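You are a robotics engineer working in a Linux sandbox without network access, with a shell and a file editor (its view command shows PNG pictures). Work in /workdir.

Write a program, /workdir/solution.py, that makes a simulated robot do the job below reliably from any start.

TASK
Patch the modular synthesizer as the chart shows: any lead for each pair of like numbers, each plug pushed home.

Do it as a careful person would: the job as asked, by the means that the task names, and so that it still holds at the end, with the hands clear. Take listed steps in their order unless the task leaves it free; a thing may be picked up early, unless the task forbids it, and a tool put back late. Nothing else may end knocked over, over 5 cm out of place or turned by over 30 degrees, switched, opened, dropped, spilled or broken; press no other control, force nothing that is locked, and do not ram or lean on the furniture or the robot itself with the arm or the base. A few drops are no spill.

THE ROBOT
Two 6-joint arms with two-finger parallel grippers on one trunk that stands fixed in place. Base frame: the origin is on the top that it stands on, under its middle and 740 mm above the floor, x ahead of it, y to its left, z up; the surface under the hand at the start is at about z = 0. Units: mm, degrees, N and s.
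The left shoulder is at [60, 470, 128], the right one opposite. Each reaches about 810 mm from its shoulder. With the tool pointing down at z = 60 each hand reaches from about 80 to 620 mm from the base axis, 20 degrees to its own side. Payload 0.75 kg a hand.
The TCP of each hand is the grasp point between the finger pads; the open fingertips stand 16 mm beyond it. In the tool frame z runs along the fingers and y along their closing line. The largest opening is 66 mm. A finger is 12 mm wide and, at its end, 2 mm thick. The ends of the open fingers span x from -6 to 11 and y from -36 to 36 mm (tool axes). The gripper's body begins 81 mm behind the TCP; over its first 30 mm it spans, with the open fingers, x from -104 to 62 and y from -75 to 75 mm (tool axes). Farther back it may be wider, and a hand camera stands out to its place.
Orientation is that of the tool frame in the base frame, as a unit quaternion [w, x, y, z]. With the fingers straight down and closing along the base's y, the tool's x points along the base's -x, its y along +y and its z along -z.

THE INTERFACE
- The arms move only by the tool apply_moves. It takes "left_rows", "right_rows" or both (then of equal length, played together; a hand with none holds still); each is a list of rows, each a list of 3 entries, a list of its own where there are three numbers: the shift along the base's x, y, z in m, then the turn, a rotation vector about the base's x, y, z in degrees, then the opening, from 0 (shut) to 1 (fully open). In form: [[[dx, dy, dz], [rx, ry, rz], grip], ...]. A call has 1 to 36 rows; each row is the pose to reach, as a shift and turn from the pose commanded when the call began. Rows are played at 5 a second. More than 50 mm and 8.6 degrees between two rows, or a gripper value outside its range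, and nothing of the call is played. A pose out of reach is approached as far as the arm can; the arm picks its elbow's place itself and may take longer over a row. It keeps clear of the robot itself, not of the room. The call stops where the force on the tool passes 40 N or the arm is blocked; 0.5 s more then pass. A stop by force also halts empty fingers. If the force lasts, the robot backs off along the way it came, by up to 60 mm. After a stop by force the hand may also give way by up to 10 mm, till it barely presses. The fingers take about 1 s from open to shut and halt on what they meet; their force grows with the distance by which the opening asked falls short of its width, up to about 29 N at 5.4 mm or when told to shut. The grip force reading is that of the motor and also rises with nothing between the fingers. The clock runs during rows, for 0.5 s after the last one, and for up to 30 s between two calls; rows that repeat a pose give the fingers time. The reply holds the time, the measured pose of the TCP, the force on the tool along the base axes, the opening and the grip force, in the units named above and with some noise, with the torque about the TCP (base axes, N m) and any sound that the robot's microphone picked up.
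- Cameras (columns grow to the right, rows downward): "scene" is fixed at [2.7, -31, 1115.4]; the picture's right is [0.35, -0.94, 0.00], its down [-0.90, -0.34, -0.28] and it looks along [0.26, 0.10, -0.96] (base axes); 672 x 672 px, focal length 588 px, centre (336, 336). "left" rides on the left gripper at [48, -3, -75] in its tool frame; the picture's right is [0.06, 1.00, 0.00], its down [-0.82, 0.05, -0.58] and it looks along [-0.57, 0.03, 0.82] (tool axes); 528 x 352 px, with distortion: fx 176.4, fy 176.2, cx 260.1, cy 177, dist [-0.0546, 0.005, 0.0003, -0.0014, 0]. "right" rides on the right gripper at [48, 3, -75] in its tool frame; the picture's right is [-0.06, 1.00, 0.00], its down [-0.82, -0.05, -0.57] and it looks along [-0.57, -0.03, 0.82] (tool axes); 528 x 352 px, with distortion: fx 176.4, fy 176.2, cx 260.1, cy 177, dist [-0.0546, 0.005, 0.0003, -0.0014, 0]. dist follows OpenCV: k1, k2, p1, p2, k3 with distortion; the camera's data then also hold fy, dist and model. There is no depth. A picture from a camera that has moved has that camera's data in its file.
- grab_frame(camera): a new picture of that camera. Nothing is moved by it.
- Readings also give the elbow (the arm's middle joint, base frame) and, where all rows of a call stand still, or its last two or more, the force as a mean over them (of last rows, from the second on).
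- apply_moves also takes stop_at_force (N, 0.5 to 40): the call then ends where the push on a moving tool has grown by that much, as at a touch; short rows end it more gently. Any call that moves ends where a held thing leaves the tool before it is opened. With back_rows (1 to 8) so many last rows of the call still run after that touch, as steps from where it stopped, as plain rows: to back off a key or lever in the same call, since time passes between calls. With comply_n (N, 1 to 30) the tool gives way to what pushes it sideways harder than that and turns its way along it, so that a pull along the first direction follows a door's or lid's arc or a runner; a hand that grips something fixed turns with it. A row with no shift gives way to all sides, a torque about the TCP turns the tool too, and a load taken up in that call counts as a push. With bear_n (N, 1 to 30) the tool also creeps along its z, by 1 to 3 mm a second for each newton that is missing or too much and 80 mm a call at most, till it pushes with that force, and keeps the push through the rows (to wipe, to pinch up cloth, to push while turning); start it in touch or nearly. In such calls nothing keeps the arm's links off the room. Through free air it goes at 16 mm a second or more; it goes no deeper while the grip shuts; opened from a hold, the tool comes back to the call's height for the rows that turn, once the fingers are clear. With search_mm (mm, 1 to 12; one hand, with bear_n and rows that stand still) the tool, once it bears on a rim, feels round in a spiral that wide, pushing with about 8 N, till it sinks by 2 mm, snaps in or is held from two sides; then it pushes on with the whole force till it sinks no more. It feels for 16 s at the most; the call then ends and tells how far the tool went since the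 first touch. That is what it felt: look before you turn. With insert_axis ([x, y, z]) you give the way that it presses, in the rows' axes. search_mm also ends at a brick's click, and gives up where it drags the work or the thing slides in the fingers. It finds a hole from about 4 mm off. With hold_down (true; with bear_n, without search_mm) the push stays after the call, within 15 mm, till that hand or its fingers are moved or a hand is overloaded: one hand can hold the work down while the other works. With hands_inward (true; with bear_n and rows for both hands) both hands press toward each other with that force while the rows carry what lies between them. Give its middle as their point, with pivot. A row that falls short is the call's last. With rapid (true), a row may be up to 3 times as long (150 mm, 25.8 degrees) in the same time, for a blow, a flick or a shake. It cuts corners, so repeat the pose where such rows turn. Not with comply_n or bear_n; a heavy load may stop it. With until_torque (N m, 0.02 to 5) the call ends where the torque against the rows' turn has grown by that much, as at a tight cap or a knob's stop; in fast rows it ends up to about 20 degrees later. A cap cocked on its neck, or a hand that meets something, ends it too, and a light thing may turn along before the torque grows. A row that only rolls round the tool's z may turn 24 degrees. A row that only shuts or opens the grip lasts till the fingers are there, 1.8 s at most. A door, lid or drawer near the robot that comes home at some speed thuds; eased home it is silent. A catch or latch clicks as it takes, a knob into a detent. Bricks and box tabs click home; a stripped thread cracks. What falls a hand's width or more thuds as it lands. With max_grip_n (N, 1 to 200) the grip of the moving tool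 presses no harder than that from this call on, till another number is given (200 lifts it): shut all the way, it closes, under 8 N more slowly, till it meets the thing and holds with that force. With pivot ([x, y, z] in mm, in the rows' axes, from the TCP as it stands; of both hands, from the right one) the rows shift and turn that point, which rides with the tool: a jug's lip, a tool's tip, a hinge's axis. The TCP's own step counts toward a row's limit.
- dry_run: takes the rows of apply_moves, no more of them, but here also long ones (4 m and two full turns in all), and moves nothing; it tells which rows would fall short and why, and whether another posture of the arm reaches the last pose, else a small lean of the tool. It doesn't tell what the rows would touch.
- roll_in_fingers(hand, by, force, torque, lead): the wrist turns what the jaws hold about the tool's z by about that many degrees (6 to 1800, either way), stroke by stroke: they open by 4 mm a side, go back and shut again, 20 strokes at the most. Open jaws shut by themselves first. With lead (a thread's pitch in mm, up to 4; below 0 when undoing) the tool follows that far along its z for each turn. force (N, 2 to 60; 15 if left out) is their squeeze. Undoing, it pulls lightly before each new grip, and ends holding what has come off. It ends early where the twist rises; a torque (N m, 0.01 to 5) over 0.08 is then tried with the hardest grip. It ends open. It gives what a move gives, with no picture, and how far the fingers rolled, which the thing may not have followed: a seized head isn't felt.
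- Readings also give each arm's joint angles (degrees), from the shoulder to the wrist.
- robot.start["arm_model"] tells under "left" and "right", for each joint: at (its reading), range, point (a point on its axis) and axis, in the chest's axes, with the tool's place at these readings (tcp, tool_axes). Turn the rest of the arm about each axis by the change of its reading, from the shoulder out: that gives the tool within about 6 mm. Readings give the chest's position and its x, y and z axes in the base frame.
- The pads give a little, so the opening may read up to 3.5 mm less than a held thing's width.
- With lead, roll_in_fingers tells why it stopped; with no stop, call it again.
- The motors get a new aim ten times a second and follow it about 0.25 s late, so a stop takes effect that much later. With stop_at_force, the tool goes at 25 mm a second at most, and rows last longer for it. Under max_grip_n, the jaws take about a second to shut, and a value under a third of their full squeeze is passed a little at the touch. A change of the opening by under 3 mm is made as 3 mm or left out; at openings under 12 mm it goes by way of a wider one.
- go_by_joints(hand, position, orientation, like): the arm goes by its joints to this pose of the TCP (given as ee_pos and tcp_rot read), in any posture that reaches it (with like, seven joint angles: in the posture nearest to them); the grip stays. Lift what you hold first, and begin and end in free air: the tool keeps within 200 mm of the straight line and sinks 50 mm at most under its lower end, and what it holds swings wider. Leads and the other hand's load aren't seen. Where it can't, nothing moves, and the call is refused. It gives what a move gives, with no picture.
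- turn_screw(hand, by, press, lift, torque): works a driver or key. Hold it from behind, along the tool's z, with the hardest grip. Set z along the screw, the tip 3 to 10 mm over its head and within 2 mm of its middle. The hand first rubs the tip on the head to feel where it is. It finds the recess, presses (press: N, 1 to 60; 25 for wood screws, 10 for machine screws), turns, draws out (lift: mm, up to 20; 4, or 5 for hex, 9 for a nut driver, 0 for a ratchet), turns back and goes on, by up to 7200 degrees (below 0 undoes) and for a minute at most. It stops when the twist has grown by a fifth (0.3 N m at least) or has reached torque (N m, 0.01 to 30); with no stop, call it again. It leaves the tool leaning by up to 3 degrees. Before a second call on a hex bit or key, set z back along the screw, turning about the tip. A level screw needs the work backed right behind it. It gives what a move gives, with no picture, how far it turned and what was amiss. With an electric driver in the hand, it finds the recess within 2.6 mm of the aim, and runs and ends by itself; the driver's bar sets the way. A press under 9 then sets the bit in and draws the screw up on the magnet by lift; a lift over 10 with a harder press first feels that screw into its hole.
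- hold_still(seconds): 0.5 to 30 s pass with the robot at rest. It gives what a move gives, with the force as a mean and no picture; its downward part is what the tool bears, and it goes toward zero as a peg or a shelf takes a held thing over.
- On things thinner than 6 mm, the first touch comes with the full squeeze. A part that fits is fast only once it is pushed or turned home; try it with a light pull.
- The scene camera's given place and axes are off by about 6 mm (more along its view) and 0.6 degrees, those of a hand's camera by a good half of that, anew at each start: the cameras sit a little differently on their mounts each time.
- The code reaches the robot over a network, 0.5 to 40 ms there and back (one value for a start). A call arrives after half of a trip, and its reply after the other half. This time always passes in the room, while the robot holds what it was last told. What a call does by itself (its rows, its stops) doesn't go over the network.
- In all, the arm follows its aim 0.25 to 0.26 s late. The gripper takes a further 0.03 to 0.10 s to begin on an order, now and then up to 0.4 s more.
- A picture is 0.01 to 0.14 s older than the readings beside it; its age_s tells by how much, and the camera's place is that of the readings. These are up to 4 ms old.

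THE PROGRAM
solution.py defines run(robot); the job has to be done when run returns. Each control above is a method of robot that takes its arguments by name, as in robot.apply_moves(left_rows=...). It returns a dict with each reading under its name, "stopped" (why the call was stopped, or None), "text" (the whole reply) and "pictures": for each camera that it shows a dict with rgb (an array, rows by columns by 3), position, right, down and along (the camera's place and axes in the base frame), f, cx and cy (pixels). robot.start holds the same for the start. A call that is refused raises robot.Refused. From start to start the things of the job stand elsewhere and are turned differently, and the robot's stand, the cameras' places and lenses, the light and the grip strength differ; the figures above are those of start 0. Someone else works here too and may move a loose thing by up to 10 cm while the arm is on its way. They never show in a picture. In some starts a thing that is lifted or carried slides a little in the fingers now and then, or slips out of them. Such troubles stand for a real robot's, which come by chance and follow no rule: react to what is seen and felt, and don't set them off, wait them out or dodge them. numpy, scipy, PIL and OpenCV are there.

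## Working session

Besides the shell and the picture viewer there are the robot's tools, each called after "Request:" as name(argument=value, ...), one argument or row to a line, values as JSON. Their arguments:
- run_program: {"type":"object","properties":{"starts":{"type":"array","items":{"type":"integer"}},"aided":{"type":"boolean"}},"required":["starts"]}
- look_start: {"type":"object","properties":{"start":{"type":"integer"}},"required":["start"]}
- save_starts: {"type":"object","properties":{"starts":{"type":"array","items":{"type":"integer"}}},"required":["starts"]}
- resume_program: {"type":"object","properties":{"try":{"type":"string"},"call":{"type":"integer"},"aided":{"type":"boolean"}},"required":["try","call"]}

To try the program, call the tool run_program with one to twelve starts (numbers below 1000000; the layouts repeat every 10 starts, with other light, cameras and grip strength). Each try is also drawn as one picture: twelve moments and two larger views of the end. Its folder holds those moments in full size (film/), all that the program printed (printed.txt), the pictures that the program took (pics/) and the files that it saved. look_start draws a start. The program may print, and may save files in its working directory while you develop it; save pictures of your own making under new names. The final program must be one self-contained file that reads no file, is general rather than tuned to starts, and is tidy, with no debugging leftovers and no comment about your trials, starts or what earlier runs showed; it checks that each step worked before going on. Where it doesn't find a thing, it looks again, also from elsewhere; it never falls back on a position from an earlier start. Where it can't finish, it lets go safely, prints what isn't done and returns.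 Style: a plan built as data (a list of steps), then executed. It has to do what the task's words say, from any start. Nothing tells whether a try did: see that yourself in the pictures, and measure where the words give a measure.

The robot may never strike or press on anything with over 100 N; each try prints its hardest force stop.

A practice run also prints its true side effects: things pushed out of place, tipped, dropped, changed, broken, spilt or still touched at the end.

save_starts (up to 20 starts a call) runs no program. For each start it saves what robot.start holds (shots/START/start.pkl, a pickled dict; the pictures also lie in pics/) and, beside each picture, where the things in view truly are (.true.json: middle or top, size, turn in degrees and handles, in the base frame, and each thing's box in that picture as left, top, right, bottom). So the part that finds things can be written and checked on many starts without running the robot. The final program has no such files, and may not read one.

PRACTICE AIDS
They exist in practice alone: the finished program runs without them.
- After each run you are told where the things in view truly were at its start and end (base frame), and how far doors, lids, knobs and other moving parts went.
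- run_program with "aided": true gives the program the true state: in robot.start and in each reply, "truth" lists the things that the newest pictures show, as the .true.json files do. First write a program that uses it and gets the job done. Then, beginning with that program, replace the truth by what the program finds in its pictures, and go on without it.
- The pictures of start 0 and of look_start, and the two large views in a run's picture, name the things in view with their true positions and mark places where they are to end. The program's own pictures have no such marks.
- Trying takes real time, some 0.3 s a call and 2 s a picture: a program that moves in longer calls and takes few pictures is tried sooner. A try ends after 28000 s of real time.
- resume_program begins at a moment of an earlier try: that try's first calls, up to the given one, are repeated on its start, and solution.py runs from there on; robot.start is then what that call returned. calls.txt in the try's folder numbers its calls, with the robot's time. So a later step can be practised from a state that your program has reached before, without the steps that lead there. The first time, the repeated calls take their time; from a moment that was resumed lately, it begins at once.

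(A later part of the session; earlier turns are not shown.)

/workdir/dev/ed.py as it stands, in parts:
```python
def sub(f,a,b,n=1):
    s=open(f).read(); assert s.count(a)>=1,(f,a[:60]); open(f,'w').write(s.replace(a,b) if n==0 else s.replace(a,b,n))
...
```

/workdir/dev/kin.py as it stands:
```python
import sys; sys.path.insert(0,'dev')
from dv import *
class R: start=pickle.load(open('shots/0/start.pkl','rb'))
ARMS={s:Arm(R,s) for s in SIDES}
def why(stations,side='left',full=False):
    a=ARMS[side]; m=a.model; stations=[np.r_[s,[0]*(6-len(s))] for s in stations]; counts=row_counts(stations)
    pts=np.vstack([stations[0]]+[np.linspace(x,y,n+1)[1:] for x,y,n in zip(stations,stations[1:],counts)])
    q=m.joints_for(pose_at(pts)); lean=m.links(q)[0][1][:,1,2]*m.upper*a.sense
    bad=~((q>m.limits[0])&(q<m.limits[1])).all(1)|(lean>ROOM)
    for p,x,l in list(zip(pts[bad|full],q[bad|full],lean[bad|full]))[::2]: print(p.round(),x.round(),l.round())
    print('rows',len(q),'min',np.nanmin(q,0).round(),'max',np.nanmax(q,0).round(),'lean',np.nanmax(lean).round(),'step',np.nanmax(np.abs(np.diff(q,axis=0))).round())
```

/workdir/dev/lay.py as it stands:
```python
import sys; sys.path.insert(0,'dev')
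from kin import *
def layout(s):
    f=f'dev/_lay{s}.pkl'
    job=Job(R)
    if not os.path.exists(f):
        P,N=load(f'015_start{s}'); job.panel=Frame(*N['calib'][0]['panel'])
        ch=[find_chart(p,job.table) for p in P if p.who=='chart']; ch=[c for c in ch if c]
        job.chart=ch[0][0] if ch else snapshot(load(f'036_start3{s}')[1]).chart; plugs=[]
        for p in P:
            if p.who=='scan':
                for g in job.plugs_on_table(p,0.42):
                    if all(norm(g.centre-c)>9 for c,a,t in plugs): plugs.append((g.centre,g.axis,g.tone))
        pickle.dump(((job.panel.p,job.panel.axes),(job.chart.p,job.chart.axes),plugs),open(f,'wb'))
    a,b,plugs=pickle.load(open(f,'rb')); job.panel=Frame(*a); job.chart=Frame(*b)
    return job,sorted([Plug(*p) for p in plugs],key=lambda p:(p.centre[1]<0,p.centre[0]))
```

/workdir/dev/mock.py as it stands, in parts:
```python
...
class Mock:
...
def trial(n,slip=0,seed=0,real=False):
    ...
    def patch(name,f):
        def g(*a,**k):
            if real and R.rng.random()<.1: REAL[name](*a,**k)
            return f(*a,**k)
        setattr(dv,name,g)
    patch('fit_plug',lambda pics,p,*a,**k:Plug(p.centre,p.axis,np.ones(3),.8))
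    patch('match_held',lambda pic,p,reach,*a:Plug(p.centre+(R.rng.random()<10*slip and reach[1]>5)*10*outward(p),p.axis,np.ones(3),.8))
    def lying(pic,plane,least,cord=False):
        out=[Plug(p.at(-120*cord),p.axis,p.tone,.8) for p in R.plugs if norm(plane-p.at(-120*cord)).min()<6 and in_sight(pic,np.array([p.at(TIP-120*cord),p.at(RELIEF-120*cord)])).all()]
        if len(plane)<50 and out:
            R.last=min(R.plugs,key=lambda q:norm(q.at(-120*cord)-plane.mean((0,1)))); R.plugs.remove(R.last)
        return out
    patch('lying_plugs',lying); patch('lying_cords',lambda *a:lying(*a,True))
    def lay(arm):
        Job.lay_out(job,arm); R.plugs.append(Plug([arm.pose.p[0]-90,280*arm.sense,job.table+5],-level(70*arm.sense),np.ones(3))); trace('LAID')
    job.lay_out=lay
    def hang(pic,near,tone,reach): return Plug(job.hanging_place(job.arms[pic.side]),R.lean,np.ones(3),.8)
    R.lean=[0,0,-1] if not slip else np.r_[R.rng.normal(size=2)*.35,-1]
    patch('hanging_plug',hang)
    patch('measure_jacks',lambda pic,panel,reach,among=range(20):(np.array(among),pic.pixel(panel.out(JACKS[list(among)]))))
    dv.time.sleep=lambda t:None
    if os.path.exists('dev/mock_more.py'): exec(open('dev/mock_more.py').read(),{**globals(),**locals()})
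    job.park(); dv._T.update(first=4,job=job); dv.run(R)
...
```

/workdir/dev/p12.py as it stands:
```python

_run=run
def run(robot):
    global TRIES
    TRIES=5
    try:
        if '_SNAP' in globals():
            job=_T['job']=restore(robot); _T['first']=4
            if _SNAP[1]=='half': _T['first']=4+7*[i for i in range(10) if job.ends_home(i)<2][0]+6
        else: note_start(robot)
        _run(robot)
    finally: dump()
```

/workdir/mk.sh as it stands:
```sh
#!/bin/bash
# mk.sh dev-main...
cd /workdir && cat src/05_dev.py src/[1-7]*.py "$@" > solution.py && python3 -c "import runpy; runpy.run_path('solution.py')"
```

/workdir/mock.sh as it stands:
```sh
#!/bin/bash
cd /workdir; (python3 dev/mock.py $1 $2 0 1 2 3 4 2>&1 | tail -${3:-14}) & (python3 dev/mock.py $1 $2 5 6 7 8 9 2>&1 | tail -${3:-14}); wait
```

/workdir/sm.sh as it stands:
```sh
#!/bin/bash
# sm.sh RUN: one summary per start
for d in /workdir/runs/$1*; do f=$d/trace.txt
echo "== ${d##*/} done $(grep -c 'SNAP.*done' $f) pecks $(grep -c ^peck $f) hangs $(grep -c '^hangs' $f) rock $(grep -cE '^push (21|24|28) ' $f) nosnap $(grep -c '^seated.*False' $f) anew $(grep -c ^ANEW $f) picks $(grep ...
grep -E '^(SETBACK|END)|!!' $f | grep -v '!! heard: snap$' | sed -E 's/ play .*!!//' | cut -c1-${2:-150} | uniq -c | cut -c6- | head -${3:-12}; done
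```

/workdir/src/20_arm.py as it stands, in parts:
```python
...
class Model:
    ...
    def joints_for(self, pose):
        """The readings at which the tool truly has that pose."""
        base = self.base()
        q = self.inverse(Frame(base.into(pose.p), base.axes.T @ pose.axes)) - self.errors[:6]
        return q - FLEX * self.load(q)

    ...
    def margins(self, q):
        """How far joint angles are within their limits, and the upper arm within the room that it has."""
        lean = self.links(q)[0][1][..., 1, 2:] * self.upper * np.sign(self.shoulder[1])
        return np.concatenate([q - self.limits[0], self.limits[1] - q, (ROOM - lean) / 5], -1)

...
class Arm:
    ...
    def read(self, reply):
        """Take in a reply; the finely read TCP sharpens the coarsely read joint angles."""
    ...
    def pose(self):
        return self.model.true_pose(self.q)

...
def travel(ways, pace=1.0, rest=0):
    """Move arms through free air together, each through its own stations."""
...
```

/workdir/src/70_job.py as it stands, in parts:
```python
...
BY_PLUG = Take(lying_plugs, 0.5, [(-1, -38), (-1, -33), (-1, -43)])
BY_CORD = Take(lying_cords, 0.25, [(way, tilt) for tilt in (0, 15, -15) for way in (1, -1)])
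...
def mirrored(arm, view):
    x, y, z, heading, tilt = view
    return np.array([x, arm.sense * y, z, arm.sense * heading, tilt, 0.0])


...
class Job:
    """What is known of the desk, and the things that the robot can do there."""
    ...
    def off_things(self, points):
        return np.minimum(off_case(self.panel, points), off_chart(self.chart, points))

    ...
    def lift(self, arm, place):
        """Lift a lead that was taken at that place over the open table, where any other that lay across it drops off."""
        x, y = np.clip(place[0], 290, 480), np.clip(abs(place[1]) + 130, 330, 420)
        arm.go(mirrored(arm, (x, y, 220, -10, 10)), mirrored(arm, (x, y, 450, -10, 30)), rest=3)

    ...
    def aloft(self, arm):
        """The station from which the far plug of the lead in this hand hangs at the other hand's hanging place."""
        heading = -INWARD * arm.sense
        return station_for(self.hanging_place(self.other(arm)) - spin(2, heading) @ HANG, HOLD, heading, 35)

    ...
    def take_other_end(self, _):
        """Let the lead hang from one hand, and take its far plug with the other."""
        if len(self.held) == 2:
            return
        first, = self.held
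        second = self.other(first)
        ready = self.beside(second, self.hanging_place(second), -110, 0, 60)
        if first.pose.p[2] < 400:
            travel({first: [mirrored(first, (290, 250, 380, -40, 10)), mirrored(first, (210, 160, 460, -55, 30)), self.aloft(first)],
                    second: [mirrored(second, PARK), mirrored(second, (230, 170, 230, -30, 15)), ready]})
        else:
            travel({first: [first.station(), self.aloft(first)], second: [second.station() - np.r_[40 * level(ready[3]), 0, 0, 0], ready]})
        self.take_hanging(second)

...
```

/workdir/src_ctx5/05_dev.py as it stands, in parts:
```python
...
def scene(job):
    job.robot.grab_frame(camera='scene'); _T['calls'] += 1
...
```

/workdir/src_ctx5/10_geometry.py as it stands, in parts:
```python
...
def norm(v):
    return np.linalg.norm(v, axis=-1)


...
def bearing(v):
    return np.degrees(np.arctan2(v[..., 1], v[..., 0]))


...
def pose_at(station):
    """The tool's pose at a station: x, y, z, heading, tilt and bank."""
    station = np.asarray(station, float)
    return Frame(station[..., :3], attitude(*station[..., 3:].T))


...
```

```bash
cd /workdir && cat > /tmp/e.py <<'EOF'
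exec(open('dev/ed.py').read())
sub(J,"""        if first.pose.p[2] < 400:
            travel({first: [mirrored(first, (290, 250, 380, -40, 10)), mirrored(first, (210, 160, 460, -55, 30)), self.aloft(first)],""",
"""        if norm(first.pose.p - self.aloft(first)[:3]) > 100:
            travel({first: [mirrored(first, (290, 250, 440, -40, 28)), mirrored(first, (210, 160, 460, -55, 30)), self.aloft(first)],""")
sub('dev/mock.py',"""    patch('lying_plugs',lying); patch('lying_cords',lambda *a:lying(*a,True))
""","""    patch('lying_plugs',lying); patch('lying_cords',lambda *a:lying(*a,True))
    dv.BY_PLUG=dv.BY_PLUG._replace(find=dv.lying_plugs); dv.BY_CORD=dv.BY_CORD._replace(find=dv.lying_cords)
""")
EOF
python3 /tmp/e.py; cat dev/ed.py; cat dev/mock_more.py 2>/dev/null; time ./mock.sh 0.0 0 | grep -v 'Not done'
```

```text
def sub(f,a,b,n=1):
    s=open(f).read(); assert s.count(a)>=1,(f,a[:60]); open(f,'w').write(s.replace(a,b) if n==0 else s.replace(a,b,n))
def between(f,a,b,new):
    s=open(f).read(); i=s.index(a); j=s.index(b,i) if b else len(s); open(f,'w').write(s[:i]+new+s[j:])
G,A,PA,CH,V,RO,J=['src/%s.py'%n for n in '10_geometry 20_arm 30_panel 40_chart 50_plugs 60_room 70_job'.split()]
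0 0 seated 20 t 832 slips 0 laid 0 room 26.0 take_lead/search/pick/go/travel gap 48.0 plug_first/come_over/travel
    norouteright[[449.98,-379.98,159.98,10.0,19.98,0.0],[480.0,-344.78,220.0,10.0,10.0,0.0],[480.0,-344.78,450.0,10.0,30.0,0.0]]
    SETBACKtake_lead8therightarmdoesnotreach
1 1 seated 20 t 824 slips 0 laid 0 room 25.0 take_lead/search/pick/feel_down/lower/nudge/play gap 48.0 plug_first/come_over/travel
2 2 seated 20 t 859 slips 0 laid 0 room 3.0 take_lead/search/pick/feel_down/lower/nudge/play gap 48.0 check_panel/travel
3 3 seated 20 t 814 slips 0 laid 0 room 24.0 take_lead/search/pick/go/travel gap 41.0 plug_first/plug_in/go/travel
4 4 seated 20 t 822 slips 0 laid 0 room 31.0 take_lead/search/pick/feel_down/lower/nudge/play gap 51.0 check_panel/travel
5 5 seated 20 t 829 slips 0 laid 0 room 31.0 take_lead/search/pick/go/travel gap 51.0 check_panel/travel
Giving up: no free lead is to be had.
6 6 seated 18 t 1379 slips 0 laid 0 room 31.0 take_lead/search/pick/feel_down/lower/nudge/play gap 46.0 check_panel/travel
    SETBACKtake_lead9nofreeleadistobehad
    SETBACKtake_lead9nofreeleadistobehad
7 7 seated 20 t 812 slips 0 laid 0 room 30.0 take_lead/search/pick/feel_down/lower/nudge/play gap 43.0 plug_first/plug_in/go/travel
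8 8 seated 20 t 818 slips 0 laid 0 room 6.0 take_lead/search/pick/feel_down/lower/nudge/play gap 50.0 check_panel/travel
9 9 seated 20 t 829 slips 0 laid 0 room 47.0 take_lead/search/pick/feel_down/lower/nudge/play gap 46.0 plug_first/come_over/travel
real	1m7.922s
user	1m46.797s
sys	0m2.691s
```

```bash
cd /workdir && cat > /tmp/t.py <<'EOF'
import sys; sys.path.insert(0,'dev')
from mock import *
R=Mock(0,0,0); job=Job(R); a=job.arms['left']
for tilt in (30,40,50):
  for x in (290,350,400,440,480):
    print(tilt,x,[np.round(np.nanmin(np.nan_to_num(a.model.margins(a.model.joints_for(pose_at([x,y,450,-10,tilt,0]))),nan=-99))) for y in (330,375,420)])
J,plugs=layout(6)
print(J.panel.p,bearing(J.panel.axes[:,0]))
for p in plugs: print(np.round(p.centre),round(bearing(p.axis)),round(float(J.off_things(p.centre))))
EOF
python3 /tmp/t.py; cat dev/lay.py
```

```text
30 290 [np.float64(2.0), np.float64(4.0), np.float64(10.0)]
30 350 [np.float64(10.0), np.float64(11.0), np.float64(14.0)]
30 400 [np.float64(15.0), np.float64(15.0), np.float64(16.0)]
30 440 [np.float64(14.0), np.float64(17.0), np.float64(17.0)]
30 480 [np.float64(-6.0), np.float64(4.0), np.float64(7.0)]
40 290 [np.float64(-4.0), np.float64(-1.0), np.float64(8.0)]
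40 350 [np.float64(5.0), np.float64(7.0), np.float64(13.0)]
40 400 [np.float64(11.0), np.float64(12.0), np.float64(15.0)]
40 440 [np.float64(15.0), np.float64(15.0), np.float64(16.0)]
40 480 [np.float64(18.0), np.float64(17.0), np.float64(17.0)]
50 290 [np.float64(-10.0), np.float64(-8.0), np.float64(6.0)]
50 350 [np.float64(0.0), np.float64(4.0), np.float64(12.0)]
50 400 [np.float64(7.0), np.float64(9.0), np.float64(14.0)]
50 440 [np.float64(11.0), np.float64(12.0), np.float64(15.0)]
50 480 [np.float64(15.0), np.float64(15.0), np.float64(16.0)]
[282.27  47.96  49.14] -1.777323077609642
[100. 133.   2.] -99 135
[133. 128.   2.] -99 102
[242. 281.   2.] -100 59
[255. 227.   2.] 177 5
[276. 275.   2.] -99 54
[317. 300.   2.] -89 80
[350. 301.   2.] -90 64
[384. 288.   2.] -87 47
[417. 290.   2.] -85 46
[465. 334.   2.] -79 85
[497. 341.   2.] -79 89
[ 155. -140.    2.] 99 72
[ 188. -135.    2.] 98 39
[ 313. -243.    2.] 106 117
[ 332. -239.    2.] 107 112
[ 369. -224.    2.] 90 81
[ 405. -221.    2.] 92 50
[ 437. -236.    2.] 86 59
[ 471. -239.    2.] 85 66
[ 523. -230.    2.] 92 62
[ 555. -230.    2.] 92 65
import sys; sys.path.insert(0,'dev')
from kin import *
def layout(s):
    f=f'dev/_lay{s}.pkl'
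    job=Job(R)
    if not os.path.exists(f):
        P,N=load(f'015_start{s}'); job.panel=Frame(*N['calib'][0]['panel'])
        ch=[find_chart(p,job.table) for p in P if p.who=='chart']; ch=[c for c in ch if c]
        job.chart=ch[0][0] if ch else snapshot(load(f'036_start3{s}')[1]).chart; plugs=[]
        for p in P:
            if p.who=='scan':
                for g in job.plugs_on_table(p,0.42):
                    if all(norm(g.centre-c)>9 for c,a,t in plugs): plugs.append((g.centre,g.axis,g.tone))
        pickle.dump(((job.panel.p,job.panel.axes),(job.chart.p,job.chart.axes),plugs),open(f,'wb'))
    a,b,plugs=pickle.load(open(f,'rb')); job.panel=Frame(*a); job.chart=Frame(*b)
    return job,sorted([Plug(*p) for p in plugs],key=lambda p:(p.centre[1]<0,p.centre[0]))
```

```bash
cd /workdir && sed -i 's/np.clip(place\[0\], 290, 480)/np.clip(place[0], 310, 450)/' src/70_job.py && time ./mock.sh 0.015 100 | grep -v 'Not done'
```

```text
0 100 seated 20 t 972 slips 4 laid 0 room 26.0 take_lead/search/pick/go/travel gap 37.0 plug_first/plug_in/go/travel
1 101 seated 20 t 916 slips 2 laid 0 room 25.0 take_lead/search/pick/feel_down/lower/nudge/play gap 51.0 plug_first/come_over/travel
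2 102 seated 20 t 941 slips 4 laid 0 room 3.0 take_lead/search/pick/feel_down/lower/nudge/play gap 47.0 check_panel/travel
3 103 seated 20 t 1124 slips 10 laid 0 room 24.0 take_lead/search/pick/go/travel gap 39.0 plug_first/plug_in/go/travel
4 104 seated 20 t 931 slips 0 laid 0 room 25.0 recover/grip/play gap 51.0 check_panel/travel
    SETBACKplug_second1aplughasnotsnappedhome
5 105 seated 20 t 1257 slips 15 laid 0 room 31.0 take_lead/search/pick/go/travel gap 48.0 check_panel/travel
Giving up: no free lead is to be had.
6 106 seated 18 t 1525 slips 3 laid 0 room 31.0 take_lead/search/pick/feel_down/lower/nudge/play gap 46.0 check_panel/travel
    SETBACKtake_lead9nofreeleadistobehad
    SETBACKtake_lead9nofreeleadistobehad
7 107 seated 20 t 1017 slips 7 laid 0 room 30.0 take_lead/search/pick/feel_down/lower/nudge/play gap 43.0 plug_first/plug_in/go/travel
8 108 seated 20 t 968 slips 6 laid 0 room 6.0 take_lead/search/pick/feel_down/lower/nudge/play gap 50.0 check_panel/travel
9 109 seated 20 t 986 slips 9 laid 0 room 47.0 take_lead/search/pick/feel_down/lower/nudge/play gap 50.0 check_panel/travel
real	0m32.753s
user	0m56.905s
sys	0m1.400s
```

```bash
cd /workdir && ./mk.sh dev/p12.py && echo ok
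```

```text
ok
```

Request:
run_program(
  starts=[40,41,42,43,44,45,46,47,48,49],
  aided=true,
)

```text
start 40: the program ran to its end; ended at 1144 s after 898 calls; force stops 0; side effects: none; picture: runs/041_start40/film.png
truly, at the start (base frame, mm): red patch lead middle [206.0, 391.0, -1.0]; red plug middle [173.0, 282.0, 0.0], turned 168.0 degrees; red plug middle [206.0, 285.0, 0.0], turned 167.0 degrees; orange patch lead middle [245.0, 397.0, -2.0]; orange plug middle [247.0, 290.0, 0.0], turned 39.0 degrees; orange plug middle [277.0, 289.0, 0.0], turned -178.0 degrees; yellow patch lead middle [315.0, 416.0, -2.0]; yellow plug middle [311.0, 306.0, 0.0], turned 21.0 degrees; yellow plug middle [343.0, 310.0, 0.0], turned 36.0 degrees; green patch lead middle [374.0, 411.0, -2.0]; green plug middle [371.0, 301.0, 0.0], turned 160.0 degrees; green plug middle [404.0, 305.0, 0.0], turned 172.0 degrees; blue patch lead middle [512.0, 447.0, -2.0]; blue plug middle [474.0, 344.0, 0.0], turned 74.0 degrees; blue plug middle [507.0, 337.0, 0.0], turned 14.0 degrees; purple patch lead middle [209.0, -331.0, -2.0]
truly, at the end (base frame, mm): red patch lead middle [301.0, 76.0, 86.0]; red plug middle [235.0, 66.0, 56.0], turned -166.0 degrees; red plug middle [247.0, 36.0, 56.0], turned -112.0 degrees; orange patch lead middle [271.0, 149.0, 88.0]; orange plug middle [197.0, 155.0, 56.0], turned -164.0 degrees; orange plug middle [222.0, 96.0, 56.0], turned -123.0 degrees; yellow patch lead middle [263.0, 107.0, 95.0]; yellow plug middle [210.0, 125.0, 56.0], turned -157.0 degrees; yellow plug middle [185.0, 80.0, 56.0], turned -115.0 degrees; green patch lead middle [318.0, -26.0, 95.0]; green plug middle [222.0, -9.0, 56.0],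 turned -167.0 degrees; green plug middle [309.0, -111.0, 56.0], turned -92.0 degrees; blue patch lead middle [276.0, 35.0, 95.0]; blue plug middle [198.0, 50.0, 56.0], turned -154.0 degrees; blue plug middle [235.0, -38.0, 56.0], turned -98.0 degrees; purple patch lead middle [325.0, 20.0, 88.0]

start 41: the program ran to its end; ended at 1202 s after 919 calls; force stops 0; side effects: none; picture: runs/041_start41/film.png
truly, at the start (base frame, mm): red patch lead middle [284.0, 354.0, 0.0]; red plug middle [252.0, 249.0, 3.0], turned 145.0 degrees; red plug middle [285.0, 244.0, 3.0], turned 15.0 degrees; orange patch lead middle [352.0, 374.0, 0.0]; orange plug middle [327.0, 266.0, 3.0], turned 11.0 degrees; orange plug middle [360.0, 264.0, 3.0], turned 25.0 degrees; yellow patch lead middle [398.0, 331.0, 0.0]; yellow plug middle [390.0, 221.0, 3.0], turned 19.0 degrees; yellow plug middle [423.0, 223.0, 3.0], turned 34.0 degrees; green patch lead middle [485.0, 343.0, 0.0]; green plug middle [462.0, 235.0, 3.0], turned 155.0 degrees; green plug middle [495.0, 233.0, 3.0], turned 158.0 degrees; blue patch lead middle [601.0, 336.0, 0.0]; blue plug middle [573.0, 230.0, 3.0], turned 80.0 degrees; blue plug middle [605.0, 226.0, 3.0], turned 19.0 degrees; purple patch lead middle [261.0, -398.0, 2.0]
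truly, at the end (base frame, mm): red patch lead middle [332.0, 6.0, 84.0]; red plug middle [275.0, 40.0, 59.0], turned 155.0 degrees; red plug middle [267.0, 9.0, 59.0], turned -144.0 degrees; orange patch lead middle [356.0, 85.0, 88.0]; orange plug middle [302.0, 132.0, 59.0], turned 154.0 degrees; orange plug middle [284.0, 71.0, 59.0], turned -139.0 degrees; yellow patch lead middle [325.0, 58.0, 95.0]; yellow plug middle [293.0, 102.0, 59.0], turned 163.0 degrees; yellow plug middle [246.0, 82.0, 59.0], turned -135.0 degrees; green patch lead middle [261.0, -108.0, 99.0]; green plug middle [202.0, -72.0, 59.0], turned 156.0 degrees; green plug middle [193.0, -103.0, 59.0], turned -136.0 degrees; blue patch lead middle [307.0, 65.0, 101.0]; blue plug middle [263.0, 143.0, 59.0], turned 158.0 degrees; blue plug middle [228.0, 20.0, 59.0], turned -143.0 degrees; purple patch lead middle [316.0, -52.0, 86.0]

start 42: the program ran to its end; ended at 1291 s after 971 calls; force stops 0; side effects: none; picture: runs/041_start42/film.png
truly, at the start (base frame, mm): red patch lead middle [214.0, 218.0, 1.0]; red plug middle [186.0, 123.0, 4.0], turned 67.0 degrees; red plug middle [215.0, 108.0, 4.0], turned 116.0 degrees; orange patch lead middle [249.0, 351.0, 1.0]; orange plug middle [233.0, 242.0, 4.0], turned 6.0 degrees; orange plug middle [266.0, 242.0, 4.0], turned 38.0 degrees; yellow patch lead middle [328.0, 351.0, 1.0]; yellow plug middle [324.0, 241.0, 4.0], turned 21.0 degrees; yellow plug middle [357.0, 245.0, 4.0], turned 36.0 degrees; green patch lead middle [397.0, 396.0, 1.0]; green plug middle [400.0, 286.0, 4.0], turned 169.0 degrees; green plug middle [433.0, 292.0, 4.0], turned 172.0 degrees; blue patch lead middle [513.0, 391.0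, 1.0]; blue plug middle [518.0, 282.0, 4.0], turned 96.0 degrees; blue plug middle [550.0, 288.0, 4.0], turned 36.0 degrees; purple patch lead middle [266.0, -293.0, 1.0]
truly, at the end (base frame, mm): red patch lead middle [393.0, -56.0, 96.0]; red plug middle [335.0, -67.0, 60.0], turned -154.0 degrees; red plug middle [338.0, -99.0, 60.0], turned -110.0 degrees; orange patch lead middle [388.0, 30.0, 91.0]; orange plug middle [327.0, 28.0, 60.0], turned -69.0 degrees; orange plug middle [325.0, 60.0, 60.0], turned 172.0 degrees; yellow patch lead middle [305.0, -6.0, 125.0]; yellow plug middle [301.0, -135.0, 60.0], turned -72.0 degrees; yellow plug middle [280.0, 120.0, 60.0], turned -175.0 degrees; green patch lead middle [384.0, 133.0, 91.0]; green plug middle [317.0, 156.0, 60.0], turned 176.0 degrees; green plug middle [322.0, 92.0, 60.0], turned -105.0 degrees; blue patch lead middle [363.0, -85.0, 104.0]; blue plug middle [295.0, -71.0, 60.0], turned -173.0 degrees; blue plug middle [298.0, -103.0, 60.0], turned -120.0 degrees; purple patch lead middle [397.0, -13.0, 90.0]

start 43: the program ran to its end; ended at 1326 s after 1018 calls; force stops 0; side effects: none; picture: runs/041_start43/film.png
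truly, at the start (base frame, mm): red patch lead middle [153.0, 302.0, 2.0]; red plug middle [82.0, 218.0, 4.0], turned 121.0 degrees; red plug middle [110.0, 201.0, 4.0], turned -9.0 degrees; orange patch lead middle [278.0, 376.0, 2.0]; orange plug middle [273.0, 266.0, 4.0], turned 21.0 degrees; orange plug middle [306.0, 269.0, 4.0], turned 35.0 degrees; yellow patch lead middle [373.0, 409.0, 2.0]; yellow plug middle [348.0, 301.0, 4.0], turned 11.0 degrees; yellow plug middle [381.0, 299.0, 4.0], turned 25.0 degrees; green patch lead middle [435.0, 364.0, 2.0]; green plug middle [422.0, 255.0, 4.0], turned 161.0 degrees; green plug middle [455.0, 256.0, 4.0], turned 163.0 degrees; blue patch lead middle [523.0, 398.0, 2.0]; blue plug middle [489.0, 293.0, 4.0], turned 77.0 degrees; blue plug middle [522.0, 288.0, 4.0], turned 17.0 degrees; purple patch lead middle [105.0, -288.0, 2.0]
truly, at the end (base frame, mm): red patch lead middle [336.0, 42.0, 87.0]; red plug middle [280.0, 80.0, 60.0], turned 156.0 degrees; red plug middle [270.0, 50.0, 60.0], turned -165.0 degrees; orange patch lead middle [318.0, -11.0, 90.0]; orange plug middle [259.0, 20.0, 60.0], turned 162.0 degrees; orange plug middle [249.0, -11.0, 60.0], turned -123.0 degrees; yellow patch lead middle [331.0, 97.0, 98.0]; yellow plug middle [301.0, 140.0, 60.0], turned 160.0 degrees; yellow plug middle [253.0, 123.0, 60.0], turned -128.0 degrees; green patch lead middle [281.0, -42.0, 97.0]; green plug middle [222.0, 33.0, 60.0], turned 157.0 degrees; green plug middle [217.0, -101.0, 60.0], turned -130.0 degrees; blue patch lead middle [290.0, 29.0, 99.0]; blue plug middle [243.0, 93.0, 60.0], turned 152.0 degrees; blue plug middle [211.0, 2.0, 60.0], turned -131.0 degrees; purple patch lead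 middle [256.0, 17.0, 110.0]

start 44: the program ran to its end; ended at 1161 s after 911 calls; force stops 0; side effects: none; picture: runs/041_start44/film.png
truly, at the start (base frame, mm): red patch lead middle [177.0, 304.0, -4.0]; red plug middle [109.0, 218.0, -3.0], turned 164.0 degrees; red plug middle [134.0, 209.0, -4.0], turned 164.0 degrees; orange patch lead middle [245.0, 349.0, -6.0]; orange plug middle [257.0, 249.0, -4.0], turned -5.0 degrees; orange plug middle [294.0, 243.0, -4.0], turned 32.0 degrees; yellow patch lead middle [366.0, 347.0, -6.0]; yellow plug middle [353.0, 239.0, -4.0], turned 175.0 degrees; yellow plug middle [384.0, 239.0, -4.0], turned 10.0 degrees; green patch lead middle [397.0, 392.0, -6.0]; green plug middle [410.0, 288.0, -4.0], turned -33.0 degrees; green plug middle [446.0, 288.0, -4.0], turned -169.0 degrees; blue patch lead middle [561.0, 351.0, -7.0]; blue plug middle [536.0, 244.0, -4.0], turned 81.0 degrees; blue plug middle [569.0, 241.0, -4.0], turned 21.0 degrees; purple patch lead middle [193.0, -331.0, -7.0]
truly, at the end (base frame, mm): red patch lead middle [262.0, 19.0, 67.0]; red plug middle [284.0, 51.0, 52.0], turned -17.0 degrees; red plug middle [279.0, 19.0, 52.0], turned 13.0 degrees; orange patch lead middle [296.0, -78.0, 113.0]; orange plug middle [233.0, -5.0, 52.0], turned -23.0 degrees; orange plug middle [249.0, -138.0, 52.0], turned 93.0 degrees; yellow patch lead middle [360.0, 109.0, 78.0]; yellow plug middle [302.0, 145.0, 52.0], turned 173.0 degrees; yellow plug middle [290.0, 82.0, 52.0], turned -122.0 degrees; green patch lead middle [331.0, 76.0, 79.0]; green plug middle [296.0, 114.0, 52.0], turned 164.0 degrees; green plug middle [251.0, 89.0, 52.0], turned -119.0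 degrees; blue patch lead middle [274.0, -10.0, 104.0]; blue plug middle [257.0, 121.0, 53.0], turned 170.0 degrees; blue plug middle [210.0, -130.0, 52.0], turned -136.0 degrees; purple patch lead middle [335.0, -39.0, 86.0]

start 45: the program ran to its end; ended at 1429 s after 1084 calls; force stops 0; side effects: none; picture: runs/041_start45/film.png
truly, at the start (base frame, mm): red patch lead middle [275.0, 324.0, -5.0]; red plug middle [205.0, 239.0, -3.0], turned -32.0 degrees; red plug middle [234.0, 222.0, -3.0], turned -32.0 degrees; orange patch lead middle [295.0, 316.0, -1.0]; orange plug middle [301.0, 205.0, -3.0], turned 3.0 degrees; orange plug middle [337.0, 223.0, -3.0], turned 30.0 degrees; yellow patch lead middle [438.0, 326.0, -4.0]; yellow plug middle [369.0, 236.0, -3.0], turned 149.0 degrees; yellow plug middle [402.0, 225.0, -3.0], turned 148.0 degrees; green patch lead middle [473.0, 342.0, 0.0]; green plug middle [441.0, 237.0, -3.0], turned 178.0 degrees; green plug middle [476.0, 233.0, -3.0], turned 176.0 degrees; blue patch lead middle [506.0, 346.0, -4.0]; blue plug middle [506.0, 239.0, -3.0], turned 14.0 degrees; blue plug middle [547.0, 240.0, -3.0], turned 13.0 degrees; purple patch lead middle [189.0, -370.0, -5.0]
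truly, at the end (base frame, mm): red patch lead middle [320.0, 35.0, 80.0]; red plug middle [255.0, 30.0, 53.0], turned -162.0 degrees; red plug middle [262.0, -1.0, 53.0], turned -105.0 degrees; orange patch lead middle [289.0, 69.0, 93.0]; orange plug middle [210.0, 54.0, 53.0], turned 155.0 degrees; orange plug middle [243.0, 93.0, 53.0], turned -3.0 degrees; yellow patch lead middle [306.0, 110.0, 82.0]; yellow plug middle [236.0, 124.0, 54.0], turned -174.0 degrees; yellow plug middle [249.0, 62.0, 53.0], turned -91.0 degrees; green patch lead middle [316.0, -78.0, 111.0]; green plug middle [293.0, -158.0, 53.0], turned -28.0 degrees; green plug middle [229.0, -40.0, 53.0], turned 177.0 degrees; blue patch lead middle [304.0, -132.0, 113.0]; blue plug middle [241.0, -103.0, 53.0], turned 2.0 degrees; blue plug middle [248.0, -135.0, 53.0], turned 107.0 degrees; purple patch lead middle [328.0, -64.0, 65.0]
Giving up: no free lead is to be had.
Not done: the lead between jack 2 of row 2 and jack 10 of row 2

start 46: the program ran to its end; ended at 1155 s after 889 calls; force stops 0; side effects: none; picture: runs/041_start46/film.png
truly, at the start (base frame, mm): red patch lead middle [136.0, 235.0, 0.0]; red plug middle [103.0, 130.0, 3.0], turned 144.0 degrees; red plug middle [136.0, 125.0, 3.0], turned 14.0 degrees; orange patch lead middle [284.0, 380.0, 0.0]; orange plug middle [247.0, 276.0, 3.0], turned 4.0 degrees; orange plug middle [279.0, 270.0, 3.0], turned 18.0 degrees; yellow patch lead middle [340.0, 403.0, 0.0]; yellow plug middle [322.0, 294.0, 3.0], turned 14.0 degrees; yellow plug middle [355.0, 294.0, 3.0], turned 29.0 degrees; green patch lead middle [399.0, 391.0, 0.0]; green plug middle [389.0, 281.0, 3.0], turned 161.0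 degrees; green plug middle [422.0, 283.0, 3.0], turned 165.0 degrees; blue patch lead middle [466.0, 437.0, 0.0]; blue plug middle [470.0, 327.0, 3.0], turned 97.0 degrees; blue plug middle [503.0, 333.0, 3.0], turned 36.0 degrees; purple patch lead middle [187.0, -247.0, 0.0]
truly, at the end (base frame, mm): red patch lead middle [371.0, 73.0, 87.0]; red plug middle [307.0, 92.0, 59.0], turned -177.0 degrees; red plug middle [306.0, 60.0, 59.0], turned -141.0 degrees; orange patch lead middle [357.0, -17.0, 82.0]; orange plug middle [303.0, -4.0, 59.0], turned -87.0 degrees; orange plug middle [305.0, 28.0, 60.0], turned 167.0 degrees; yellow patch lead middle [375.0, 159.0, 89.0]; yellow plug middle [311.0, 187.0, 59.0], turned -179.0 degrees; yellow plug middle [309.0, 124.0, 59.0], turned -127.0 degrees; green patch lead middle [350.0, 118.0, 98.0]; green plug middle [310.0, 156.0, 59.0], turned 163.0 degrees; green plug middle [269.0, 125.0, 59.0], turned -112.0 degrees; blue patch lead middle [331.0, 46.0, 97.0]; blue plug middle [267.0, 93.0, 59.0], turned 177.0 degrees; blue plug middle [263.0, -3.0, 59.0], turned -121.0 degrees; purple patch lead middle [367.0, -55.0, 88.0]

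start 47: the program ran to its end; ended at 1137 s after 912 calls; force stops 0; side effects: none; picture: runs/041_start47/film.png
truly, at the start (base frame, mm): red patch lead middle [218.0, 350.0, -3.0]; red plug middle [154.0, 256.0, -2.0], turned 150.0 degrees; red plug middle [187.0, 248.0, -2.0], turned 150.0 degrees; orange patch lead middle [261.0, 328.0, -3.0]; orange plug middle [260.0, 216.0, -2.0], turned -178.0 degrees; orange plug middle [290.0, 225.0, -2.0], turned -172.0 degrees; yellow patch lead middle [363.0, 361.0, -3.0]; yellow plug middle [357.0, 249.0, -2.0], turned -176.0 degrees; yellow plug middle [386.0, 255.0, -2.0], turned -176.0 degrees; green patch lead middle [409.0, 360.0, -2.0]; green plug middle [424.0, 254.0, -2.0], turned -167.0 degrees; green plug middle [454.0, 258.0, -2.0], turned -162.0 degrees; blue patch lead middle [568.0, 382.0, -4.0]; blue plug middle [500.0, 295.0, -2.0], turned 57.0 degrees; blue plug middle [529.0, 279.0, -2.0], turned -4.0 degrees; purple patch lead middle [218.0, -327.0, -4.0]
truly, at the end (base frame, mm): red patch lead middle [389.0, 30.0, 83.0]; red plug middle [326.0, 23.0, 54.0], turned -171.0 degrees; red plug middle [332.0, -9.0, 54.0], turned -91.0 degrees; orange patch lead middle [403.0, -54.0, 84.0]; orange plug middle [344.0, -72.0, 54.0], turned 46.0 degrees; orange plug middle [338.0, -40.0, 54.0], turned 4.0 degrees; yellow patch lead middle [375.0, 105.0, 82.0]; yellow plug middle [308.0, 117.0, 54.0], turned -172.0 degrees; yellow plug middle [320.0, 54.0, 54.0], turned -84.0 degrees; green patch lead middle [379.0, -124.0, 94.0]; green plug middle [317.0, -142.0, 54.0], turned 34.0 degrees; green plug middle [311.0, -111.0, 54.0], turned 19.0 degrees; blue patch lead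 middle [359.0, -16.0, 92.0]; blue plug middle [287.0, 15.0, 54.0], turned -173.0 degrees; blue plug middle [305.0, -79.0, 54.0], turned -104.0 degrees; purple patch lead middle [416.0, -107.0, 81.0]

start 48: the program ran to its end; ended at 1523 s after 1156 calls; force stops 0; side effects: none; picture: runs/041_start48/film.png
truly, at the start (base frame, mm): red patch lead middle [213.0, 331.0, -1.0]; red plug middle [138.0, 251.0, 2.0], turned 118.0 degrees; red plug middle [165.0, 232.0, 2.0], turned -12.0 degrees; orange patch lead middle [362.0, 405.0, -1.0]; orange plug middle [317.0, 304.0, 2.0], turned -1.0 degrees; orange plug middle [349.0, 296.0, 2.0], turned 14.0 degrees; yellow patch lead middle [416.0, 390.0, -1.0]; yellow plug middle [389.0, 284.0, 2.0], turned 9.0 degrees; yellow plug middle [422.0, 281.0, 2.0], turned 24.0 degrees; green patch lead middle [496.0, 271.0, -1.0]; green plug middle [414.0, 198.0, 2.0], turned 119.0 degrees; green plug middle [439.0, 177.0, 2.0], turned 122.0 degrees; blue patch lead middle [603.0, 383.0, -1.0]; blue plug middle [585.0, 274.0, 2.0], turned 85.0 degrees; blue plug middle [618.0, 274.0, 2.0], turned 25.0 degrees; purple patch lead middle [100.0, -256.0, -1.0]
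truly, at the end (base frame, mm): red patch lead middle [332.0, 65.0, 84.0]; red plug middle [271.0, 89.0, 58.0], turned -179.0 degrees; red plug middle [266.0, 58.0, 58.0], turned -156.0 degrees; orange patch lead middle [345.0, 147.0, 89.0]; orange plug middle [285.0, 184.0, 59.0], turned 168.0 degrees; orange plug middle [275.0, 121.0, 58.0], turned -131.0 degrees; yellow patch lead middle [318.0, 117.0, 95.0]; yellow plug middle [280.0, 153.0, 59.0], turned 174.0 degrees; yellow plug middle [236.0, 127.0, 58.0], turned -115.0 degrees; green patch lead middle [294.0, -32.0, 102.0]; green plug middle [222.0, 32.0, 58.0], turned 174.0 degrees; green plug middle [243.0, -101.0, 58.0], turned -137.0 degrees; blue patch lead middle [299.0, 121.0, 102.0]; blue plug middle [245.0, 190.0, 58.0], turned 175.0 degrees; blue plug middle [226.0, 63.0, 58.0], turned -125.0 degrees; purple patch lead middle [323.0, 0.0, 84.0]

start 49: the program ran to its end; ended at 1143 s after 915 calls; force stops 0; side effects: none; picture: runs/041_start49/film.png
truly, at the start (base frame, mm): red patch lead middle [183.0, 334.0, -2.0]; red plug middle [125.0, 241.0, 1.0], turned 130.0 degrees; red plug middle [155.0, 228.0, 1.0], turned 0.0 degrees; orange patch lead middle [252.0, 367.0, -2.0]; orange plug middle [208.0, 266.0, 1.0], turned 0.0 degrees; orange plug middle [240.0, 258.0, 1.0], turned 16.0 degrees; yellow patch lead middle [406.0, 332.0, -2.0]; yellow plug middle [370.0, 228.0, 1.0], turned 5.0 degrees; yellow plug middle [402.0, 222.0, 1.0], turned 20.0 degrees; green patch lead middle [464.0, 347.0, -2.0]; green plug middle [438.0, 240.0, 1.0], turned 153.0 degrees; green plug middle [471.0, 238.0, 1.0], turned 156.0 degrees; blue patch lead middle [543.0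, 391.0, -2.0]; blue plug middle [519.0, 284.0, 1.0], turned 82.0 degrees; blue plug middle [552.0, 281.0, 1.0], turned 22.0 degrees; purple patch lead middle [85.0, -233.0, -2.0]
truly, at the end (base frame, mm): red patch lead middle [394.0, 23.0, 86.0]; red plug middle [331.0, 47.0, 57.0], turned 169.0 degrees; red plug middle [326.0, 16.0, 57.0], turned -151.0 degrees; orange patch lead middle [383.0, -49.0, 91.0]; orange plug middle [321.0, -16.0, 57.0], turned 164.0 degrees; orange plug middle [316.0, -48.0, 57.0], turned -145.0 degrees; yellow patch lead middle [357.0, 46.0, 103.0]; yellow plug middle [296.0, 85.0, 57.0], turned -91.0 degrees; yellow plug middle [340.0, 111.0, 57.0], turned 161.0 degrees; green patch lead middle [341.0, -16.0, 117.0]; green plug middle [277.0, -42.0, 57.0], turned -87.0 degrees; green plug middle [291.0, 53.0, 57.0], turned 165.0 degrees; blue patch lead middle [358.0, 79.0, 102.0]; blue plug middle [305.0, 148.0, 57.0], turned 173.0 degrees; blue plug middle [286.0, 22.0, 57.0], turned -133.0 degrees; purple patch lead middle [372.0, -82.0, 100.0]
```

```bash
cd /workdir && ./sm.sh 041 150 14
```

```text
== 041_start40 done 10 pecks 24 hangs 10 rock 8 nosnap 0 anew 0 picks 10 noway 0
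== 041_start41 done 10 pecks 21 hangs 14 rock 5 nosnap 0 anew 0 picks 10 noway 0
== 041_start42 done 10 pecks 22 hangs 12 rock 6 nosnap 0 anew 0 picks 11 noway 0
== 041_start43 done 10 pecks 23 hangs 10 rock 7 nosnap 0 anew 0 picks 15 noway 0
 1   #223 right hand out of reach, approached as far as the arm can: row 17 (row 17: the arm would meet the robot's body; short by 9.0 mm and 3.0 degrees
 1   #318 right hand out of reach, approached as far as the arm can: row 17 (row 17: the arm would meet the robot's body; short by 11.0 mm and 3.0 degree
 1   #429 right hand out of reach, approached as far as the arm can: row 17 (row 17: the arm would meet the robot's body; short by 10.0 mm and 3.0 degree
 1   #660 right hand out of reach, approached as far as the arm can: row 1 (row 1: the arm would meet the robot's body; short by 9.0 mm and 1.0 degrees)
 1   #661 right hand out of reach, approached as far as the arm can: row 3 (row 3: the arm would meet the robot's body; short by 4.0 mm and 0.0 degrees)
 1   #662 right hand out of reach, approached as far as the arm can: row 4 (row 4: the arm would meet the robot's body; short by 9.0 mm and 1.0 degrees) 
 1   #665 right hand out of reach, approached as far as the arm can: row 1 (row 1: the arm would meet the robot's body; short by 12.0 mm and 1.0 degrees)
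 1   #879 right hand out of reach, approached as far as the arm can: row 17 (row 17: the arm would meet the robot's body; short by 6.0 mm and 2.0 degrees
== 041_start44 done 10 pecks 23 hangs 11 rock 6 nosnap 0 anew 0 picks 10 noway 0
== 041_start45 done 9 pecks 28 hangs 10 rock 6 nosnap 0 anew 0 picks 9 noway 0
 1 SETBACK take_lead 9 no free lead is to be had
 1 SETBACK take_lead 9 an arm was held up
 1 SETBACK free_lead 9 an arm was held up
 2 SETBACK take_lead 9 no free lead is to be had
== 041_start46 done 10 pecks 22 hangs 11 rock 8 nosnap 0 anew 0 picks 10 noway 0
 2   #1 head pan, tilt: [3.1, 62.4]
 1   #2 head pan, tilt: [3.1, 62.4]
 1   #4 head pan, tilt: [3.1, 62.4]
 1   #6 head pan, tilt: [3.1, 62.4]
 1   #8 head pan, tilt: [3.1, 62.4]
 1   #10 head pan, tilt: [3.1, 62.4]
 1   #12 head pan, tilt: [3.1, 62.4]
 1   #14 head pan, tilt: [3.1, 62.4]
 1   #16 head pan, tilt: [3.1, 62.4]
 1   #18 head pan, tilt: [3.1, 62.4]
 1   #20 head pan, tilt: [3.1, 62.4]
 1   #22 head pan, tilt: [3.1, 62.4]
 1   #24 head pan, tilt: [3.1, 62.4]
 1   #26 head pan, tilt: [3.1, 62.4]
== 041_start47 done 10 pecks 23 hangs 11 rock 2 nosnap 0 anew 0 picks 10 noway 0
== 041_start48 done 10 pecks 26 hangs 20 rock 5 nosnap 0 anew 1 picks 11 noway 0
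 3 SETBACK take_other_end 6 the fingers have missed the hanging plug
== 041_start49 done 10 pecks 24 hangs 10 rock 5 nosnap 0 anew 0 picks 10 noway 0
```

```bash
cd /workdir && n=$(grep -n 'SNAP.*done' runs/041_start45/trace.txt | tail -1 | cut -d: -f1); tail -n +$n runs/041_start45/trace.txt | grep -vE 'play|pic ' | head -60 | cut -c1-160; grep -B8 -A5 'SETBACK take_lead 9 an arm' runs/041_start45/trace.txt | cut -c1-260; ls runs/041_start45/pics | grep scene | tail -8
```

```text
SNAP 871 done
plugs
plugs
plugs
plugs
plugs
plugs
plugs
plugs
plugs
plugs
plugs
plugs
plugs
plugs
plugs
plugs
plugs
plugs
plugs
plugs
plugs
plugs
plugs [417.02, -411.43, 0.29]
pick None None [417.02, -411.43, -6.49] [150.0, 0.0, 0.0]
plugs
SETBACK take_lead 9 no free lead is to be had
SNAP 929 recovered
plugs
plugs
plugs
plugs
plugs
plugs
plugs
plugs
plugs
plugs
plugs
plugs
plugs
plugs
plugs
plugs [515.06, 561.61, 0.29] [527.06, 559.61, 0.27]
SETBACK take_lead 9 an arm was held up
SETBACK free_lead 9 an arm was held up
SNAP 975 recovered
plugs
plugs
plugs
plugs
plugs
plugs
plugs
plugs
plugs
plugs
plugs
plugs
plugs
  #958 play left t=1237.5 at [260.0, 300.2, 232.3, -0.0, 0.4, -0.1] F [0.11, 0.29, -2.92] w 66.1 [0.06, -0.34, -0.2, 0.31, -0.03, 0.15]
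  #959 pic 193 right search
plugs
  #960 play left t=1241.8 at [519.9, 401.3, 148.4, -10.1, 24.8, 0.1] F [-4.92, 0.43, -0.94] w 66.1 [-0.03, 0.46, -0.55, 0.09, -0.04, -0.0]
  #960 play right t=1241.8 at [259.2, -299.9, 231.6, 0.0, 0.4, 0.3] F [0.18, -0.38, -2.88] w 66.1 [0.03, -0.2, -0.47, 0.13, 0.19, 0.12]
  #961 pic 194 left search
plugs [515.06, 561.61, 0.29] [527.06, 559.61, 0.27]
  #964 play left t=1244.0 at [522.2, 510.3, 47.1, -14.2, 0.8, -1.2] F [-14.86, -21.84, 10.36] w 66.1 [-5.99, 1.63, -0.2, -1.66, -0.79, -1.23]
SETBACK take_lead 9 an arm was held up
  #966 play left t=1244.9 at [522.2, 510.3, 47.1, -14.2, 0.8, -1.2] F [-8.0, -19.8, 9.3] w 66.1 [0.0, 0.0, 0.0, 0.0, 0.0, 0.0]
  #967 play right t=1245.8 at [259.8, -299.6, 232.3, 0.0, 0.4, 0.3] F [-0.8, -1.0, -2.0] w 66.1 [0.02, -0.07, 0.2, 0.02, -0.05, 0.0]
  #968 play left t=1246.8 at [522.2, 510.3, 47.1, -14.2, 0.8, -1.2] F [-8.53, -18.47, 9.3] w 66.1 [0.0, 0.0, 0.0, 0.0, 0.0, 0.0]
  #969 play left t=1248.4 at [513.1, 451.3, 140.2, -5.4, 24.2, -0.5] F [5.6, -0.6, 0.4] w 66.1 [6.92, 0.51, -2.53, -1.93, 0.92, 3.25]
SETBACK free_lead 9 an arm was held up
771_scene.json
771_scene.png
850_scene.json
850_scene.png
925_scene.json
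925_scene.png
979_scene.json
979_scene.png
```

View /workdir/runs/041_start45/film.png

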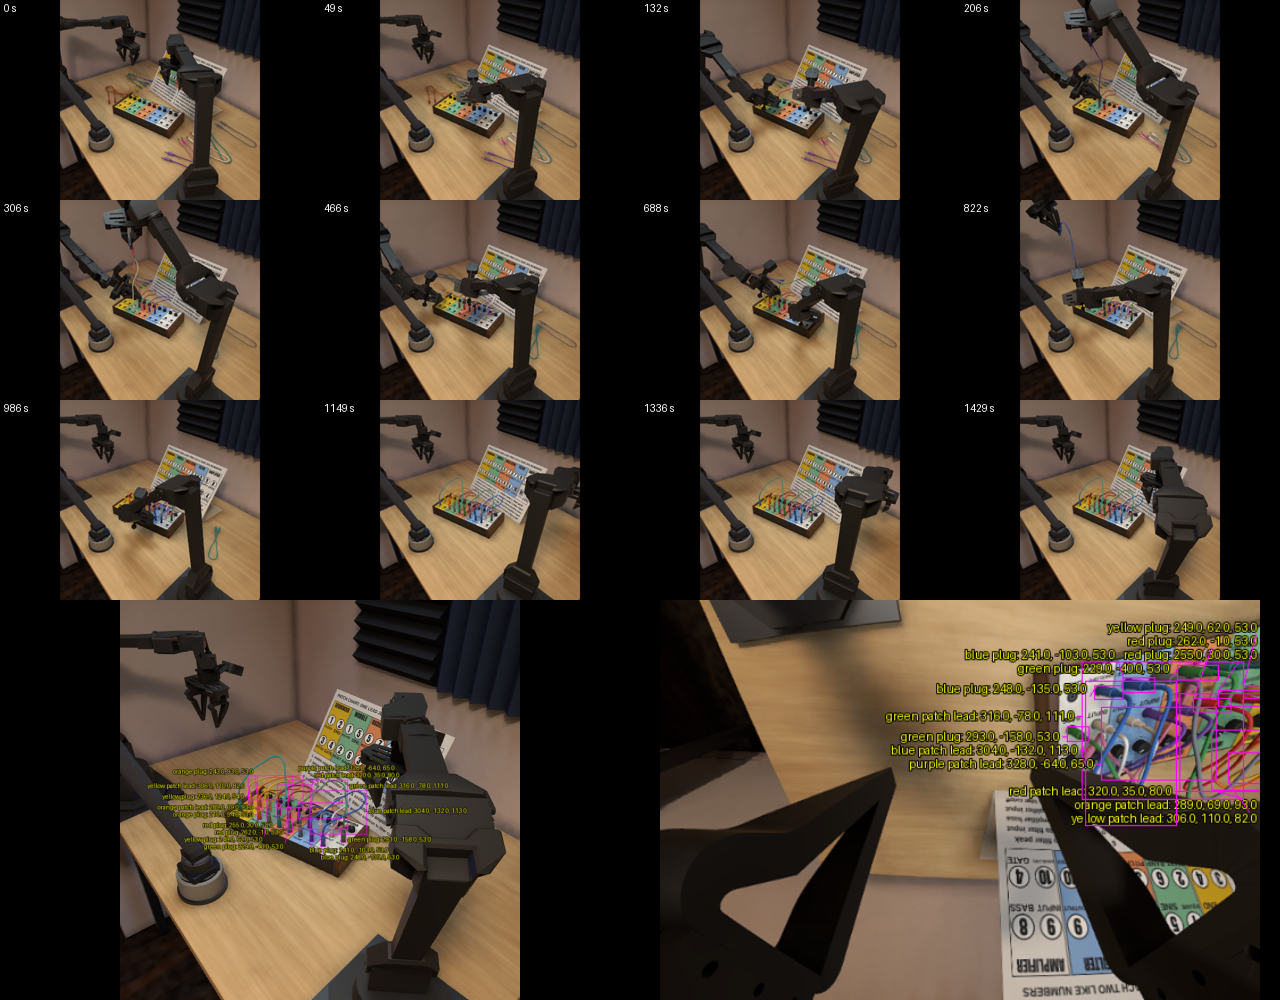

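```bash
cd /workdir && cat > dev/scenes.py <<'EOF'
import sys,glob,cv2,numpy as np,os
run=sys.argv[1]; fs=sorted(glob.glob(f'runs/{run}/pics/*scene.png'),key=lambda f:int(os.path.basename(f).split('_')[0]))
ids=[int(i) for i in sys.argv[4:]] or range(len(fs)); cols=int(sys.argv[2]); sc=float(sys.argv[3])
ims=[]
for i in ids:
    im=cv2.imread(fs[i]); im=cv2.resize(im,None,fx=sc,fy=sc,interpolation=cv2.INTER_AREA); cv2.putText(im,f'{i}:'+os.path.basename(fs[i])[:-10],(4,16),0,.5,(0,255,255)); ims.append(im)
while len(ims)%cols: ims.append(ims[0]*0)
cv2.imwrite('v/m.png',np.vstack([np.hstack(ims[i:i+cols]) for i in range(0,len(ims),cols)])); print(len(fs))
EOF
python3 dev/scenes.py 041_start45 3 0.7 0 2 4 5 6 9; grep -E '^(pick|SNAP.*done)' runs/041_start45/trace.txt | cut -c1-90
```

```text
15
pick 0.60 [210.0, 241.09, -3.48] [210.61, 240.79, -3.49] [57.23, -38.0, 0.0]
SNAP 130 done
pick 0.81 [138.99, -272.82, -3.49] [140.01, -274.08, -3.49] [-68.63, -38.0, -10.0]
SNAP 223 done
pick 0.76 [301.3, -274.77, -3.49] [305.24, -277.1, -3.49] [-103.5, -38.0, 0.0]
SNAP 310 done
pick 0.63 [373.47, 237.47, -3.49] [373.76, 237.59, -3.49] [59.97, -38.0, 0.0]
SNAP 383 done
pick 0.59 [352.04, 207.19, -3.48] [352.62, 206.5, -3.49] [97.57, -38.0, 0.0]
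SNAP 461 done
pick 0.79 [481.67, 241.76, -3.49] [483.32, 240.13, -3.49] [83.35, -38.0, 0.0]
SNAP 634 done
pick 0.81 [477.22, 284.43, -3.49] [477.97, 282.84, -3.49] [89.95, -38.0, 0.0]
SNAP 720 done
pick 0.76 [474.47, -319.65, -3.49] [478.38, -320.99, -3.49] [-100.8, -38.0, -0.0]
SNAP 797 done
pick 0.83 [436.38, -322.47, -3.49] [437.82, -322.62, -3.49] [-151.66, -43.0, 0.0]
SNAP 871 done
pick None None [417.02, -411.43, -6.49] [150.0, 0.0, 0.0]
```

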